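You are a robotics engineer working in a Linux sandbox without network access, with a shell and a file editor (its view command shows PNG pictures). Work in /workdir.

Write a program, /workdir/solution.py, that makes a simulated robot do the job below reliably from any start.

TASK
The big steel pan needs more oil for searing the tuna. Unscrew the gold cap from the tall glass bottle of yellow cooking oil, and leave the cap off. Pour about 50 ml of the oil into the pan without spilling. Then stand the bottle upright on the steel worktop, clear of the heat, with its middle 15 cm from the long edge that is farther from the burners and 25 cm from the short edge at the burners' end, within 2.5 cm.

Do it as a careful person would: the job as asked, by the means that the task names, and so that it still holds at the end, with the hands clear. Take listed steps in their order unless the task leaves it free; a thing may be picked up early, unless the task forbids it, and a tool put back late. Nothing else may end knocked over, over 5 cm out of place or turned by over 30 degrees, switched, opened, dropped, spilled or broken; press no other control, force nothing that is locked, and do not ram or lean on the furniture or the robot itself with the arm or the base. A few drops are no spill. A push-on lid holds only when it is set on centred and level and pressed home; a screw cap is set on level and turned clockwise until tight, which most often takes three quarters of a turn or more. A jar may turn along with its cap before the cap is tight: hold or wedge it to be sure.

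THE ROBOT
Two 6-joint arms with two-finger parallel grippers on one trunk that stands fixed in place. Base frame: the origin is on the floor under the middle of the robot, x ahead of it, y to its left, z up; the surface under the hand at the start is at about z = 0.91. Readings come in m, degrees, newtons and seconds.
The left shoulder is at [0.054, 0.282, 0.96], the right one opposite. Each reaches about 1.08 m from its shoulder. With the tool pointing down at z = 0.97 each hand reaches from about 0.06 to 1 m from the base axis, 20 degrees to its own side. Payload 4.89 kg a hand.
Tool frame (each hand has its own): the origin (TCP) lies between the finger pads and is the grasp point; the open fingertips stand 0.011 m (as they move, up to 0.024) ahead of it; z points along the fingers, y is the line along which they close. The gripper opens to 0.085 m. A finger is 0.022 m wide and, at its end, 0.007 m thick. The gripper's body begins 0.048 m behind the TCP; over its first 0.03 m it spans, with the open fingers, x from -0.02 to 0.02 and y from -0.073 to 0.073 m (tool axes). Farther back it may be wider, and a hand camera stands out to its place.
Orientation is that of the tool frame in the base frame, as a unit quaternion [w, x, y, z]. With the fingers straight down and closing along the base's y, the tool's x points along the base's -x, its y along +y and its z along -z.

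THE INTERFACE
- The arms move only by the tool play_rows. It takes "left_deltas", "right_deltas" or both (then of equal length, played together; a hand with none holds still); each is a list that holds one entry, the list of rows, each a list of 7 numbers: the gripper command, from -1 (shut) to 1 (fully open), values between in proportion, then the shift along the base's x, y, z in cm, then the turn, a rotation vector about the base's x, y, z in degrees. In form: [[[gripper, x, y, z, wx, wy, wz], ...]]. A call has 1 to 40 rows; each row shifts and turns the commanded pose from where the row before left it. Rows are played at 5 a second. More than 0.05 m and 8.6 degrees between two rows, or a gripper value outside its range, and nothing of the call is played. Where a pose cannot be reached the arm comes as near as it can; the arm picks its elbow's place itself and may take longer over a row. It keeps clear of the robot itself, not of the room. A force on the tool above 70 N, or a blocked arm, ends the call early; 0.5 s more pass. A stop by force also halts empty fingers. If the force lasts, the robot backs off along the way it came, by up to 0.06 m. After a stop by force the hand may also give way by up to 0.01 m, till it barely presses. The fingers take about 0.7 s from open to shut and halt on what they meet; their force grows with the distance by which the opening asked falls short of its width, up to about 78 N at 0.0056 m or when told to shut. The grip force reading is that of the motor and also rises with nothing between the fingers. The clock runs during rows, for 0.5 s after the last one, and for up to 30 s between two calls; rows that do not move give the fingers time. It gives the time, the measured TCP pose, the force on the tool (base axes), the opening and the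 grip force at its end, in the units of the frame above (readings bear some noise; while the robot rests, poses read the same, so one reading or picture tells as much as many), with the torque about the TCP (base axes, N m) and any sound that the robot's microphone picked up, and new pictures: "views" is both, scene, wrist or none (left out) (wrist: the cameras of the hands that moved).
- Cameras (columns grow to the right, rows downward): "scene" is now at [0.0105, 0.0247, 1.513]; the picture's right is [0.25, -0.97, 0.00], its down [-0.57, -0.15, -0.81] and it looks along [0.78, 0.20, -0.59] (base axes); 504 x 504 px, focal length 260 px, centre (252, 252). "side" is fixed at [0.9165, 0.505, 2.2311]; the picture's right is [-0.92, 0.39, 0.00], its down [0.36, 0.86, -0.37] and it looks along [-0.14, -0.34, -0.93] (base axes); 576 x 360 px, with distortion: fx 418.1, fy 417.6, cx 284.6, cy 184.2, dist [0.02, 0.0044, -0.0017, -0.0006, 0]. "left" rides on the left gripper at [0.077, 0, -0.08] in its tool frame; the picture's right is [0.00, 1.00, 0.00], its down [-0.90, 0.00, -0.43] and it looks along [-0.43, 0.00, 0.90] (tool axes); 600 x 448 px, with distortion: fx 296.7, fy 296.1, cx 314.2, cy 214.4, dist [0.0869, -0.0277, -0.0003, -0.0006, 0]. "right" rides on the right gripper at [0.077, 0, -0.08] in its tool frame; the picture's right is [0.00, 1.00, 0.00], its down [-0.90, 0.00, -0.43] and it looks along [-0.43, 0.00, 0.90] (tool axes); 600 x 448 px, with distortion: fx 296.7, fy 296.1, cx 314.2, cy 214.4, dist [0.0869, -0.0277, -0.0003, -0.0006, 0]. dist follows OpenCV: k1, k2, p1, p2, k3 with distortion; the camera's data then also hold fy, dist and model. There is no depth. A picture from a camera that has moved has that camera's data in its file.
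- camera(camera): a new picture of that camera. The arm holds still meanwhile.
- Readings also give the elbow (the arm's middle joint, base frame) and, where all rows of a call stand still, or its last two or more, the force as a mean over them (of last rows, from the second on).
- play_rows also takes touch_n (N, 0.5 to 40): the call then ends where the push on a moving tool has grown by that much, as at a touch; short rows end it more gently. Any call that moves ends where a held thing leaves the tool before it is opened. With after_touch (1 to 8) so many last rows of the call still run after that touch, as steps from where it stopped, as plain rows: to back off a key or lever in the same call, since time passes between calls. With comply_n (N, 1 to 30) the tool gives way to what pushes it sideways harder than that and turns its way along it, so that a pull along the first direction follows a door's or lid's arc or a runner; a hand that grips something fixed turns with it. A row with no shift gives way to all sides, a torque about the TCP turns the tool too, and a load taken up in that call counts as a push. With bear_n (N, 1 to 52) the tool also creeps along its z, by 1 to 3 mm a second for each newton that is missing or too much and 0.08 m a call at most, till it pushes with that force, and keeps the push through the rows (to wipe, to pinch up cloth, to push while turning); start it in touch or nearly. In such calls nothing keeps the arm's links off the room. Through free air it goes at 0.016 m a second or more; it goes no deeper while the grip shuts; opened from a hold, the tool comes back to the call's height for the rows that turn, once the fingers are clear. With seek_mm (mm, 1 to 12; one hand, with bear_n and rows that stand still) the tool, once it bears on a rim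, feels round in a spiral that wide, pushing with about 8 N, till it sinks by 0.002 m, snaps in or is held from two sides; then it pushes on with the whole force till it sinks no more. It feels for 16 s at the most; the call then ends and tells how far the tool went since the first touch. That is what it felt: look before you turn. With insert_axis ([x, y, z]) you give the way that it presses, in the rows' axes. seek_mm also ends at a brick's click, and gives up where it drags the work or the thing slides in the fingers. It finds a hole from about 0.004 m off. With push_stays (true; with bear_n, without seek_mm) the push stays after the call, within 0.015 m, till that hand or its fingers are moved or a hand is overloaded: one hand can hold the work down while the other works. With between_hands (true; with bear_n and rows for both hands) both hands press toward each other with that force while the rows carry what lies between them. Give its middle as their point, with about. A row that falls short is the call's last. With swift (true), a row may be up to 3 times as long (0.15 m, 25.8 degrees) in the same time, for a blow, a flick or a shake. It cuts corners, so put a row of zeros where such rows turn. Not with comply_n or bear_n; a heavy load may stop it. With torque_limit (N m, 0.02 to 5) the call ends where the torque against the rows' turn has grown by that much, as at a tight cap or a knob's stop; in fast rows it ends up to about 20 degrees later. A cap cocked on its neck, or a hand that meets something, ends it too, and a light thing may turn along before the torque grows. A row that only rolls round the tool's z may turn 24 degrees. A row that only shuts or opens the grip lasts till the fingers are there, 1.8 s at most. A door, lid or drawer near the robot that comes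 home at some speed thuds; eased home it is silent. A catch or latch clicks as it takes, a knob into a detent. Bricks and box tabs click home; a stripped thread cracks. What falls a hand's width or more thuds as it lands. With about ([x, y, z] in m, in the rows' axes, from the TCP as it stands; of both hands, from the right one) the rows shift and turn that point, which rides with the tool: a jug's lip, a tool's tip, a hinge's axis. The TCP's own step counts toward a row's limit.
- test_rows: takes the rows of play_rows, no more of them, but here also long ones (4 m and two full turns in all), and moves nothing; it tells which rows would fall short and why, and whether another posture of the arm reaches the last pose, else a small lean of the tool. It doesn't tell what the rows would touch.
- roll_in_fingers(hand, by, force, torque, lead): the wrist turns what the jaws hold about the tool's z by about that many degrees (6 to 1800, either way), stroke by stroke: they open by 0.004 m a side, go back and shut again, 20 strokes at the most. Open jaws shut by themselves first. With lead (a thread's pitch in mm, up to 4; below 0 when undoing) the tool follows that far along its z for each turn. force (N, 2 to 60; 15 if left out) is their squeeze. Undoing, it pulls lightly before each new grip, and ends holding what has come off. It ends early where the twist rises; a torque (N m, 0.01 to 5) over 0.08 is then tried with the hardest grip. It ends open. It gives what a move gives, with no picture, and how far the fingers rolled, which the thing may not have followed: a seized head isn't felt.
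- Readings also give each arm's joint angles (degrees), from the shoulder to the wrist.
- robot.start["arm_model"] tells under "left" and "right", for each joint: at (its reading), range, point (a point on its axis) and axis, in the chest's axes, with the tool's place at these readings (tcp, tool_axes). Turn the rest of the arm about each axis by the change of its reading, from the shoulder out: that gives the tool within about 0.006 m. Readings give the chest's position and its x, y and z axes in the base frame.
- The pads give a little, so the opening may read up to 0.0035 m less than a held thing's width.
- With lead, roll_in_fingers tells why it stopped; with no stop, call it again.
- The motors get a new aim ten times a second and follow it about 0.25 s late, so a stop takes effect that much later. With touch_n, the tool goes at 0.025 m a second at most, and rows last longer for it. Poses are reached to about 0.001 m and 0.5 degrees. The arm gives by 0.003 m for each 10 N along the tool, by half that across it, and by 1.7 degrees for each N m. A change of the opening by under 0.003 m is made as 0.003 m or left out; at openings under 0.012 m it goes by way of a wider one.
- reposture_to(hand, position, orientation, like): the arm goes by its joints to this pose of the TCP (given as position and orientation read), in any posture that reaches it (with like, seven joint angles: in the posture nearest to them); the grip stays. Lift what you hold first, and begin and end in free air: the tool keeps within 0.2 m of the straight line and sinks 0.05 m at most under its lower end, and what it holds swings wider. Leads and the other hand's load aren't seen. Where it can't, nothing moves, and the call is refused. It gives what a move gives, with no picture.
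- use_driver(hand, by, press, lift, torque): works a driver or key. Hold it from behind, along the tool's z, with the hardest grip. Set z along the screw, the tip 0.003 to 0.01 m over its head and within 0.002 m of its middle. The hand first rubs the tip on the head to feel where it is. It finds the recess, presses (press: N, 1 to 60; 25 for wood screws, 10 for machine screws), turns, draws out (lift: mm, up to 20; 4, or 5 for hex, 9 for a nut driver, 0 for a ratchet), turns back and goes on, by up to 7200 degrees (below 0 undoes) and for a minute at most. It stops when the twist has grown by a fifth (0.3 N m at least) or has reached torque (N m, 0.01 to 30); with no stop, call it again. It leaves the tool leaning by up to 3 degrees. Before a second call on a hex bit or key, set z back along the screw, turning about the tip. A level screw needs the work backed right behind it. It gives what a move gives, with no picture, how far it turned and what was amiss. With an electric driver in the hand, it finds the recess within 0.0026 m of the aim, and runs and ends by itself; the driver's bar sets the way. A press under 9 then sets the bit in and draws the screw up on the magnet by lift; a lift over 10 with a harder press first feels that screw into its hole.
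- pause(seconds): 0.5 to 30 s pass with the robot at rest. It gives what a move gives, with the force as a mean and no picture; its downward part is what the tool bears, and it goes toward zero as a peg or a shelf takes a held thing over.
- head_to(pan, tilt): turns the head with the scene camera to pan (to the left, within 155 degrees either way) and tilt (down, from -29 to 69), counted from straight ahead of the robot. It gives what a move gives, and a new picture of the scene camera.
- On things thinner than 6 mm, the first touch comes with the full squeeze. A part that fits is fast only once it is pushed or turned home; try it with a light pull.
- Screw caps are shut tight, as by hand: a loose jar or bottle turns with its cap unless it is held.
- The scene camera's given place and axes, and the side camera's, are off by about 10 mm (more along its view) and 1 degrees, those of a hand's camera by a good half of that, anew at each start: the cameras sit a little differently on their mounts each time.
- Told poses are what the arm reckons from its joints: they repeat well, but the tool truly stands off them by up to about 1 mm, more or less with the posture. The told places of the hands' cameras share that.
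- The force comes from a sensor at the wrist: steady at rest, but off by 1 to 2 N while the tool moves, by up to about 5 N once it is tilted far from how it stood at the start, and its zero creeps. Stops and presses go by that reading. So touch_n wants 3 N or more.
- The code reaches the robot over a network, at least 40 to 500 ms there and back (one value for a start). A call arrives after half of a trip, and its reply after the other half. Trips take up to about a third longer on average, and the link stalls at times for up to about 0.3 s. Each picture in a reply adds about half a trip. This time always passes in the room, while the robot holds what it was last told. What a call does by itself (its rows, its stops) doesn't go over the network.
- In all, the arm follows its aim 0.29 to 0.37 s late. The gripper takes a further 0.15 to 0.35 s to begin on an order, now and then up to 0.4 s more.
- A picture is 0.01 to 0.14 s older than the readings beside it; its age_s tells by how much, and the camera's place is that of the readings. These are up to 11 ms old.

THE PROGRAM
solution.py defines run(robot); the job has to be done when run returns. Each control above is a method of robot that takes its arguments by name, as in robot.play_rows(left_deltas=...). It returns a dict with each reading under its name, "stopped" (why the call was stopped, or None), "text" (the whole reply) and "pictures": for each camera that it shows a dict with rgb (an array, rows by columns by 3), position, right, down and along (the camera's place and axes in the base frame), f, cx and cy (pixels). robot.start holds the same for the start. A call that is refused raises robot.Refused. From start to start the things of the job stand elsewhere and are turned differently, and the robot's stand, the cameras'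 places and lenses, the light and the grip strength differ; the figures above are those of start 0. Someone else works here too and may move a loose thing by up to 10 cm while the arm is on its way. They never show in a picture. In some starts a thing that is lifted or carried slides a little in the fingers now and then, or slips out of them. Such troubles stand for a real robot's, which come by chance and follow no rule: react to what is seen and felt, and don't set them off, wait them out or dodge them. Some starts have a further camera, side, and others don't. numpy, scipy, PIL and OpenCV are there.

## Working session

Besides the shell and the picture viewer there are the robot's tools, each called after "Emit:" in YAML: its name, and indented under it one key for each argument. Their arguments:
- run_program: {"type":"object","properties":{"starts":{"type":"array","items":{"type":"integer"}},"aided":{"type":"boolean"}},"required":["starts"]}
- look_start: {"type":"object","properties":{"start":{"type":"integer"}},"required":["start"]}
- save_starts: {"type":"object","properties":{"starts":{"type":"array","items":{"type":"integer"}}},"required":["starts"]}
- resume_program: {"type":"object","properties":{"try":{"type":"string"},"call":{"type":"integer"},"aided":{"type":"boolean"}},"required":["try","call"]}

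Start 0 reads:
time: 0.0
left_position: [0.3894, 0.2701, 1.3085]
left_orientation: [-0.001, 0.0, 1.0, -0.001]
left_ft_force: [0.0, 0.0, 0.0]
left_ft_torque: [0.0, 0.0, 0.0]
left_finger_gap: 0.0852
left_grip_force: 0.0
left_joint angles: [2.7, -15.2, 0.0, 77.8, 62.5, 89.9, 2.7]
left_elbow: [-0.0521, 0.418, 1.3701]
right_position: [0.3786, -0.0865, 1.3088]
right_orientation: [0.0, 0.0, 1.0, 0.0]
right_ft_force: [0.0, 0.0, 0.0]
right_ft_torque: [0.0, 0.0, 0.0]
right_finger_gap: 0.0852
right_grip_force: 0.1
right_joint angles: [29.4, -1.9, 0.0, 66.8, 64.9, 90.0, 29.4]
right_elbow: [0.0441, -0.421, 1.3849]
chest position: [0.0001, -0.0001, 0.96]
chest axes: [[1.0, 0.0, 0.0], [0.0, 1.0, 0.0], [0.0, 0.0, 1.0]]
head pan, tilt: [14.4, 36.3]
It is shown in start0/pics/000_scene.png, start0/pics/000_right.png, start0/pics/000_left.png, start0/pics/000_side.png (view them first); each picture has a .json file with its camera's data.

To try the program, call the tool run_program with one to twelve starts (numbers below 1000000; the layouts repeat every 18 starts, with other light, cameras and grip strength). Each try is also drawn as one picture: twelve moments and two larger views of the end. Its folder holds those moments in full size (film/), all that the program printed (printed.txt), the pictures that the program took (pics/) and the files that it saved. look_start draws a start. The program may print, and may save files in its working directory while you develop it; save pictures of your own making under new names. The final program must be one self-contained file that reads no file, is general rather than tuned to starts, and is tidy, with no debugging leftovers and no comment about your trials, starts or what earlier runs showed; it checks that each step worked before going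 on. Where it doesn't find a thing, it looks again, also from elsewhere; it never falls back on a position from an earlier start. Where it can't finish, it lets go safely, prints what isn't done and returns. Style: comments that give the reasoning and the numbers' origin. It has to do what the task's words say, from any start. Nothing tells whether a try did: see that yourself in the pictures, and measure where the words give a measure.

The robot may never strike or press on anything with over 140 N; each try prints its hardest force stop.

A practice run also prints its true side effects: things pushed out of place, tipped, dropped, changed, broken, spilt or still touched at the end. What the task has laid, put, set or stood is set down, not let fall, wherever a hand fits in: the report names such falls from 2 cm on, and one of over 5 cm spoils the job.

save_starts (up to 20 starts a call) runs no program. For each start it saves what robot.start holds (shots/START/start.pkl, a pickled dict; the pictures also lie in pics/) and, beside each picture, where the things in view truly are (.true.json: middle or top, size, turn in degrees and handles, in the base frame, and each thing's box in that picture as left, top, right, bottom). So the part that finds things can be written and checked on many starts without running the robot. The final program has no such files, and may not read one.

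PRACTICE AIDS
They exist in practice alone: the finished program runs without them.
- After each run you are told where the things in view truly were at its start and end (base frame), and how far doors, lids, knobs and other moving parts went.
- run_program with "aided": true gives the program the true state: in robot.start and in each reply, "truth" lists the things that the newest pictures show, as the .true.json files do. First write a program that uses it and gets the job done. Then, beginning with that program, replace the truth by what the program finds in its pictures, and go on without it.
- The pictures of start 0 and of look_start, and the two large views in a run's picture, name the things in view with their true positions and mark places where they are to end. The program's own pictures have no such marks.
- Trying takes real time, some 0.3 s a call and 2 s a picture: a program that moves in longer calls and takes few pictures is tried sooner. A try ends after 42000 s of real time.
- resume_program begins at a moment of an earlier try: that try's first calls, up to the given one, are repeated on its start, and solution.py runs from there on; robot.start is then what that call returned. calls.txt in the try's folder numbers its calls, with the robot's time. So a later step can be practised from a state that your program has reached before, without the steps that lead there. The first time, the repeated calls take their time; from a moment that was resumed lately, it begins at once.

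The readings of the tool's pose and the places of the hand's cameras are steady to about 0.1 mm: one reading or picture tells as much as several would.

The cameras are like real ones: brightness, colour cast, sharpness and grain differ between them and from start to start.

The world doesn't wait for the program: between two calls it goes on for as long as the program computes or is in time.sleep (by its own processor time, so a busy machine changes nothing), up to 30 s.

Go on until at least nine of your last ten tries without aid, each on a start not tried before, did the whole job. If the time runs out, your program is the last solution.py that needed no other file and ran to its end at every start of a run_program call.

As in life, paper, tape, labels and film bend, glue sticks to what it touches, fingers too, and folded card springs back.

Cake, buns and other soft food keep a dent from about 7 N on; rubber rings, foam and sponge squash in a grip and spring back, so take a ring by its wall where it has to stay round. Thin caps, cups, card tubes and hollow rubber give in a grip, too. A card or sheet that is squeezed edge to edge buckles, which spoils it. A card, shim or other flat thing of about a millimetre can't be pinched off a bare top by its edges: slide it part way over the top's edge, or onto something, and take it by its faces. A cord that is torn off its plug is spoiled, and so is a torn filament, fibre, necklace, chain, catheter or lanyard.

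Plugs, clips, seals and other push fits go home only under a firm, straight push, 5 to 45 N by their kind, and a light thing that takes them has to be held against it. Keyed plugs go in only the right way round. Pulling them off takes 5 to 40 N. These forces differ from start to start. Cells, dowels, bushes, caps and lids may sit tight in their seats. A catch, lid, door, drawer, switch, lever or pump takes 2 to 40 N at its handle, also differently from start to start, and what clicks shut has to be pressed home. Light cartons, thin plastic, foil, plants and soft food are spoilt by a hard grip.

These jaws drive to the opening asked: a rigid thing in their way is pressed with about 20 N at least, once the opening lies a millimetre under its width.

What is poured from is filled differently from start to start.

```bash
cd /workdir && ls -laR . | head -50 && cat start0/pics/*.json && nproc && free -g && python3 -c "import cv2, scipy, numpy; print(cv2.__version__, scipy.__version__, numpy.__version__)"
```

```text
.:
total 16
drwxr-xr-x  4 agent agent 4096 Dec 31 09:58 .
drwxr-xr-x 22 root  root  4096 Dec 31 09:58 ..
drwxr-xr-x  2 agent agent 4096 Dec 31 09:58 pics
drwxr-xr-x  3 agent agent 4096 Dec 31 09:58 start0

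./pics:
total 8
drwxr-xr-x 2 agent agent 4096 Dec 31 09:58 .
drwxr-xr-x 4 agent agent 4096 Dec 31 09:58 ..

./start0:
total 12
drwxr-xr-x 3 agent agent 4096 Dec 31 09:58 .
drwxr-xr-x 4 agent agent 4096 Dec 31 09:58 ..
drwxr-xr-x 2 agent agent 4096 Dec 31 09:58 pics

./start0/pics:
total 1388
drwxr-xr-x 2 agent agent   4096 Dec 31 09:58 .
drwxr-xr-x 3 agent agent   4096 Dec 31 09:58 ..
-rw-r--r-- 1 agent agent    276 Jan  1  1970 000_left.json
-rw-r--r-- 1 agent agent 361304 Jan  1  1970 000_left.png
-rw-r--r-- 1 agent agent    274 Jan  1  1970 000_right.json
-rw-r--r-- 1 agent agent 319837 Jan  1  1970 000_right.png
-rw-r--r-- 1 agent agent    193 Jan  1  1970 000_scene.json
-rw-r--r-- 1 agent agent 392790 Jan  1  1970 000_scene.png
-rw-r--r-- 1 agent agent    274 Jan  1  1970 000_side.json
-rw-r--r-- 1 agent agent 312589 Jan  1  1970 000_side.png
{"position": [0.3121, 0.2698, 1.3879], "right": [0.0001, 1.0, -0.0005], "down": [0.9027, 0.0001, 0.4302], "along": [0.4302, -0.0005, -0.9027], "f": 296.7, "cx": 314.2, "cy": 214.4, "fy": 296.1, "dist": [0.0869, -0.0277, -0.0003, -0.0006, 0], "model": "radial", "age_s": 0.045}{"position": [0.3017, -0.0868, 1.3883], "right": [0.0011, 1.0, 0.0015], "down": [0.9023, -0.0016, 0.431], "along": [0.431, 0.0009, -0.9023], "f": 296.7, "cx": 314.2, "cy": 214.4, "fy": 296.1, "dist": [0.0869, -0.0277, -0.0003, -0.0006, 0], "model": "radial", "age_s": 0.028}{"position": [0.0105, 0.0247, 1.513], "right": [0.248, -0.9688, 0.0], "down": [-0.5729, -0.1467, -0.8064], "along": [0.7812, 0.2, -0.5913], "f": 260.1, "cx": 252.0, "cy": 252.0, "age_s": 0.033}{"position": [0.9165, 0.505, 2.2311], "right": [-0.9219, 0.3875, 0.0], "down": [0.3599, 0.8562, -0.3707], "along": [-0.1437, -0.3417, -0.9287], "f": 418.1, "cx": 284.6, "cy": 184.2, "fy": 417.6, "dist":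 [0.02, 0.0044, -0.0017, -0.0006, 0], "model": "radial", "age_s": 0.019}2
               total        used        free      shared  buff/cache   available
Mem:               3           0           3           0           0           3
Swap:              0           0           0
4.12.0 1.16.1 2.3.5
```

View /workdir/start0/pics/000_scene.png

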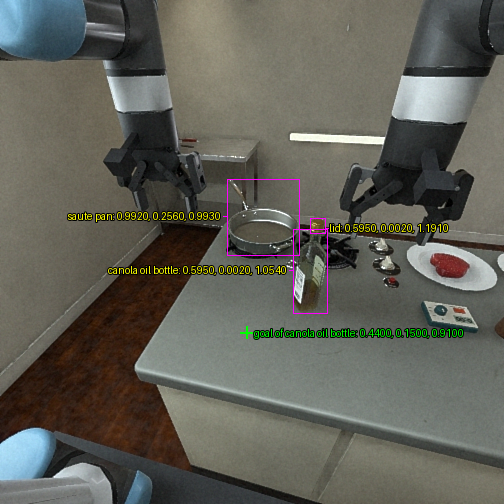

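View /workdir/start0/pics/000_right.png

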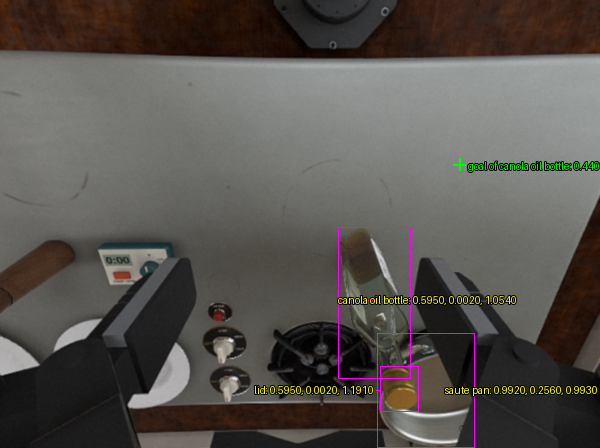

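View /workdir/start0/pics/000_left.png

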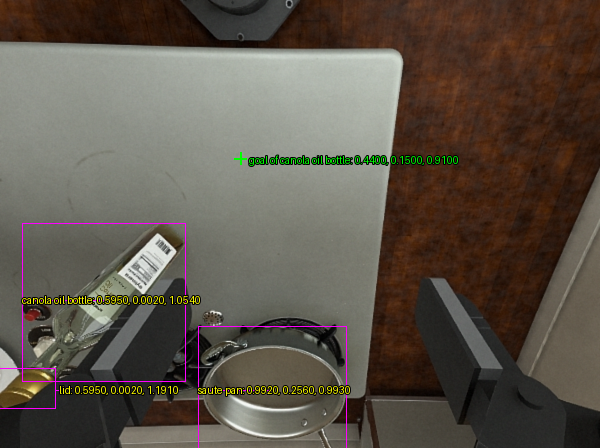

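View /workdir/start0/pics/000_side.png

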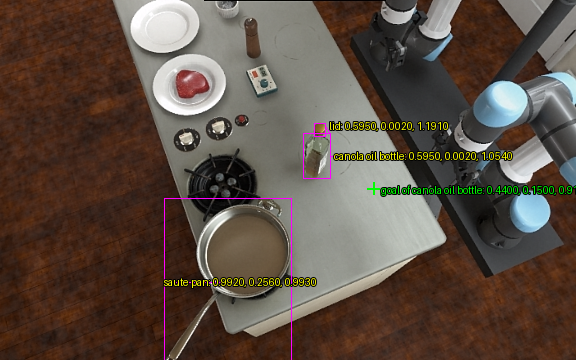

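Emit:
save_starts:
  starts: [0,1,2,3,4,5,6,7,8,9,10,11,12,13,14,15,16,17]

```text
shots/0: start.pkl, pics/000_scene.true.json, pics/000_right.true.json, pics/000_left.true.json, pics/000_side.true.json
shots/1: start.pkl, pics/000_scene.true.json, pics/000_right.true.json, pics/000_left.true.json, pics/000_side.true.json
shots/2: start.pkl, pics/000_scene.true.json, pics/000_right.true.json, pics/000_left.true.json, pics/000_side.true.json
shots/3: start.pkl, pics/000_scene.true.json, pics/000_right.true.json, pics/000_left.true.json, pics/000_side.true.json
shots/4: start.pkl, pics/000_scene.true.json, pics/000_right.true.json, pics/000_left.true.json, pics/000_side.true.json
shots/5: start.pkl, pics/000_scene.true.json, pics/000_right.true.json, pics/000_left.true.json, pics/000_side.true.json
shots/6: start.pkl, pics/000_scene.true.json, pics/000_right.true.json, pics/000_left.true.json, pics/000_side.true.json
shots/7: start.pkl, pics/000_scene.true.json, pics/000_right.true.json, pics/000_left.true.json, pics/000_side.true.json
shots/8: start.pkl, pics/000_scene.true.json, pics/000_right.true.json, pics/000_left.true.json, pics/000_side.true.json
shots/9: start.pkl, pics/000_scene.true.json, pics/000_right.true.json, pics/000_left.true.json, pics/000_side.true.json
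shots/10: start.pkl, pics/000_scene.true.json, pics/000_right.true.json, pics/000_left.true.json, pics/000_side.true.json
shots/11: start.pkl, pics/000_scene.true.json, pics/000_right.true.json, pics/000_left.true.json, pics/000_side.true.json
shots/12: start.pkl, pics/000_scene.true.json, pics/000_right.true.json, pics/000_left.true.json, pics/000_side.true.json
shots/13: start.pkl, pics/000_scene.true.json, pics/000_right.true.json, pics/000_left.true.json, pics/000_side.true.json
shots/14: start.pkl, pics/000_scene.true.json, pics/000_right.true.json, pics/000_left.true.json, pics/000_side.true.json
shots/15: start.pkl, pics/000_scene.true.json, pics/000_right.true.json, pics/000_left.true.json, pics/000_side.true.json
shots/16: start.pkl, pics/000_scene.true.json, pics/000_right.true.json, pics/000_left.true.json, pics/000_side.true.json
shots/17: start.pkl, pics/000_scene.true.json, pics/000_right.true.json, pics/000_left.true.json, pics/000_side.true.json
```

```bash
cd /workdir && ls -R . | head -60
```

```text
.:
pics
shots
start0

./pics:

./shots:
0
1
10
11
12
13
14
15
16
17
2
3
4
5
6
7
8
9

./shots/0:
pics
start.pkl

./shots/0/pics:
000_left.json
000_left.png
000_left.true.json
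000_right.json
000_right.png
000_right.true.json
000_scene.json
000_scene.png
000_scene.true.json
000_side.json
000_side.png
000_side.true.json

./shots/1:
pics
start.pkl

./shots/1/pics:
000_left.json
000_left.png
000_left.true.json
000_right.json
000_right.png
000_right.true.json
000_scene.json
000_scene.png
000_scene.true.json
000_side.json
```

```bash
cd /workdir && cat shots/0/pics/000_scene.true.json; echo; cat shots/0/pics/000_side.true.json; echo; python3 -c "
import pickle
s=pickle.load(open('shots/0/start.pkl','rb'))
for k,v in s.items():
    if k=='pictures':
        for c,p in v.items(): print(c,{a:(b if a!='rgb' else b.shape) for a,b in p.items()})
    else: print(repr(k),repr(v))
"
```

```text
{"time_s": 0.0, "things": [{"name": "canola oil bottle", "centre": [0.595, 0.002, 1.054], "size": [0.062, 0.062, 0.288], "yaw": 33.0, "tilt": 0, "foot_top_z": [0.91, 1.198], "box": [293, 229, 327, 313]}, {"name": "saute pan", "centre": [0.992, 0.256, 0.993], "size": [0.55, 0.28, 0.123], "yaw": 38.0, "tilt": 0, "foot_top_z": [0.932, 1.055], "handles": [[1.128, 0.361, 1.038]], "box": [227, 179, 299, 255]}, {"name": "island back strip", "top": [0.42, -0.38, 0.91], "size": [1.48, 0.23], "yaw": 90.0}, {"name": "lid", "centre": [0.595, 0.002, 1.191], "size": [0.033, 0.033, 0.02], "yaw": 33.0, "tilt": 0, "foot_top_z": [1.181, 1.201], "box": [310, 218, 325, 233]}]}
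{"time_s": 0.0, "things": [{"name": "canola oil bottle", "centre": [0.595, 0.002, 1.054], "size": [0.062, 0.062, 0.288], "yaw": 33.0, "tilt": 0, "foot_top_z": [0.91, 1.198], "box": [303, 133, 330, 178]}, {"name": "saute pan", "centre": [0.992, 0.256, 0.993], "size": [0.55, 0.28, 0.123], "yaw": 38.0, "tilt": 0, "foot_top_z": [0.932, 1.055], "handles": [[1.128, 0.361, 1.038]], "box": [164, 198, 291, 368]}, {"name": "island back strip", "top": [0.42, -0.38, 0.91], "size": [1.48, 0.23], "yaw": 90.0}, {"name": "lid", "centre": [0.595, 0.002, 1.191], "size": [0.033, 0.033, 0.02], "yaw": 33.0, "tilt": 0, "foot_top_z": [1.181, 1.201], "box": [314, 123, 325, 136]}]}
'stopped' None
'text' 'time: 0.0\nleft_position: [0.3894, 0.2701, 1.3085]\nleft_orientation: [-0.001, 0.0, 1.0, -0.001]\nleft_ft_force: [0.0, 0.0, 0.0]\nleft_ft_torque: [0.0, 0.0, 0.0]\nleft_finger_gap: 0.0852\nleft_grip_force: 0.0\nleft_joint angles: [2.7, -15.2, 0.0, 77.8, 62.5, 89.9, 2.7]\nleft_elbow: [-0.0521, 0.418, 1.3701]\nright_position: [0.3786, -0.0865, 1.3088]\nright_orientation: [0.0, 0.0, 1.0, 0.0]\nright_ft_force: [0.0, 0.0, 0.0]\nright_ft_torque: [0.0, 0.0, 0.0]\nright_finger_gap: 0.0852\nright_grip_force: 0.1\nright_joint angles: [29.4, -1.9, 0.0, 66.8, 64.9, 90.0, 29.4]\nright_elbow: [0.0441, -0.421, 1.3849]\nchest position: [0.0001, -0.0001, 0.96]\nchest axes: [[1.0, 0.0, 0.0], [0.0, 1.0, 0.0], [0.0, 0.0, 1.0]]\nhead pan, tilt: [14.4, 36.3]'
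'time' 0.0
'left_position' [0.3894, 0.2701, 1.3085]
'left_orientation' [-0.001, 0.0, 1.0, -0.001]
'left_ft_force' [0.0, 0.0, 0.0]
'left_ft_torque' [0.0, 0.0, 0.0]
'left_finger_gap' 0.0852
'left_grip_force' 0.0
'left_joint angles' [2.7, -15.2, 0.0, 77.8, 62.5, 89.9, 2.7]
'left_elbow' [-0.0521, 0.418, 1.3701]
'right_position' [0.3786, -0.0865, 1.3088]
'right_orientation' [0.0, 0.0, 1.0, 0.0]
'right_ft_force' [0.0, 0.0, 0.0]
'right_ft_torque' [0.0, 0.0, 0.0]
'right_finger_gap' 0.0852
'right_grip_force' 0.1
'right_joint angles' [29.4, -1.9, 0.0, 66.8, 64.9, 90.0, 29.4]
'right_elbow' [0.0441, -0.421, 1.3849]
'chest position' [0.0001, -0.0001, 0.96]
'chest axes' [[1.0, 0.0, 0.0], [0.0, 1.0, 0.0], [0.0, 0.0, 1.0]]
'head pan, tilt' [14.4, 36.3]
scene {'position': array([0.0105, 0.0247, 1.513 ]), 'right': array([ 0.248 , -0.9688,  0.    ]), 'down': array([-0.5729, -0.1467, -0.8064]), 'along': array([ 0.7812,  0.2   , -0.5913]), 'f': 260.1, 'cx': 252.0, 'cy': 252.0, 'age_s': 0.033, 'rgb': (504, 504, 3)}
right {'position': array([ 0.3017, -0.0868,  1.3883]), 'right': array([0.0011, 1.    , 0.0015]), 'down': array([ 0.9023, -0.0016,  0.431 ]), 'along': array([ 4.310e-01,  9.000e-04, -9.023e-01]), 'f': 296.7, 'cx': 314.2, 'cy': 214.4, 'fy': 296.1, 'dist': array([ 0.0869, -0.0277, -0.0003, -0.0006,  0.    ]), 'model': 'radial', 'age_s': 0.028, 'rgb': (448, 600, 3)}
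left {'position': array([0.3121, 0.2698, 1.3879]), 'right': array([ 1.e-04,  1.e+00, -5.e-04]), 'down': array([9.027e-01, 1.000e-04, 4.302e-01]), 'along': array([ 4.302e-01, -5.000e-04, -9.027e-01]), 'f': 296.7, 'cx': 314.2, 'cy': 214.4, 'fy': 296.1, 'dist': array([ 0.0869, -0.0277, -0.0003, -0.0006,  0.    ]), 'model': 'radial', 'age_s': 0.045, 'rgb': (448, 600, 3)}
side {'position': array([0.9165, 0.505 , 2.2311]), 'right': array([-0.9219,  0.3875,  0.    ]), 'down': array([ 0.3599,  0.8562, -0.3707]), 'along': array([-0.1437, -0.3417, -0.9287]), 'f': 418.1, 'cx': 284.6, 'cy': 184.2, 'fy': 417.6, 'dist': array([ 0.02  ,  0.0044, -0.0017, -0.0006,  0.    ]), 'model': 'radial', 'age_s': 0.019, 'rgb': (360, 576, 3)}
'arm_model' {'left': {'at': [2.66, -15.23, 0.0, 77.82, 62.53, 89.89, 2.66], 'range': [[-170.0, 170.0], [-95.0, 112.0], [0.0, 0.0], [2.0, 164.0], [-66.0, 273.0], [-170.0, 170.0], [-175.0, 175.0]], 'point': [[0.06, 0.42, 0.0], [0.0536, 0.2821, 0.0], [0.0536, 0.2821, 0.0], [-0.0518, 0.4182, 0.4101], [0.2958, 0.402, 0.5905], [0.2899, 0.2752, 0.5905], [0.3897, 0.2703, 0.4904]], 'axis': [[0.0, 0.0, -1.0], [0.0465, 0.9989, 0.0], [0.0, 0.0, 0.0], [0.0465, 0.9989, 0.0], [-0.0465, -0.9989, 0.0], [0.9989, -0.0465, -0.0012], [0.0012, 0.0019, 1.0]], 'slides': [False, False, False, False, False, False, False], 'tcp': [0.3895, 0.2701, 0.3483], 'tool_axes': [[-1.0, 0.0, 0.0012], [0.0, 1.0, -0.0019], [-0.0012, -0.0019, -1.0]]}, 'right': {'at': [29.39, -1.88, 0.0, 66.81, 64.92, 89.98, 29.44], 'range': [[-170.0, 170.0], [-95.0, 112.0], [0.0, 0.0], [2.0, 164.0], [-66.0, 273.0], [-170.0, 170.0], [-175.0, 175.0]], 'point': [[0.06, -0.42, 0.0], [-0.0077, -0.2998, 0.0], [-0.0077, -0.2998, 0.0], [0.0444, -0.4208, 0.4248], [0.3538, -0.2465, 0.5909], [0.2914, -0.1358, 0.5909], [0.3785,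 -0.0867, 0.4909]], 'axis': [[0.0, 0.0, 1.0], [-0.4908, 0.8713, 0.0], [0.0, 0.0, 0.0], [-0.4908, 0.8713, 0.0], [0.4908, -0.8713, 0.0], [-0.8713, -0.4908, 0.0001], [-0.0003, 0.0003, -1.0]], 'slides': [False, False, False, False, False, False, False], 'tcp': [0.3785, -0.0867, 0.3488], 'tool_axes': [[-1.0, 0.0008, 0.0003], [0.0008, 1.0, 0.0003], [-0.0003, 0.0003, -1.0]]}}
```

```bash
cd /workdir && mkdir -p tmp && python3 -c "
from PIL import Image
for cam,cols,sc in (('scene',3,1),('side',3,1),('left',3,1),('right',3,1)):
  for part in (0,1):
    ims=[Image.open(f'shots/{i}/pics/000_{cam}.png') for i in range(part*9,part*9+9)]
    w,h=ims[0].size
    M=Image.new('RGB',(w*3,h*3))
    for i,im in enumerate(ims): M.paste(im,(w*(i%3),h*(i//3)))
    M.save(f'tmp/m_{cam}{part}.png')
"
```

```text
(no output)
```

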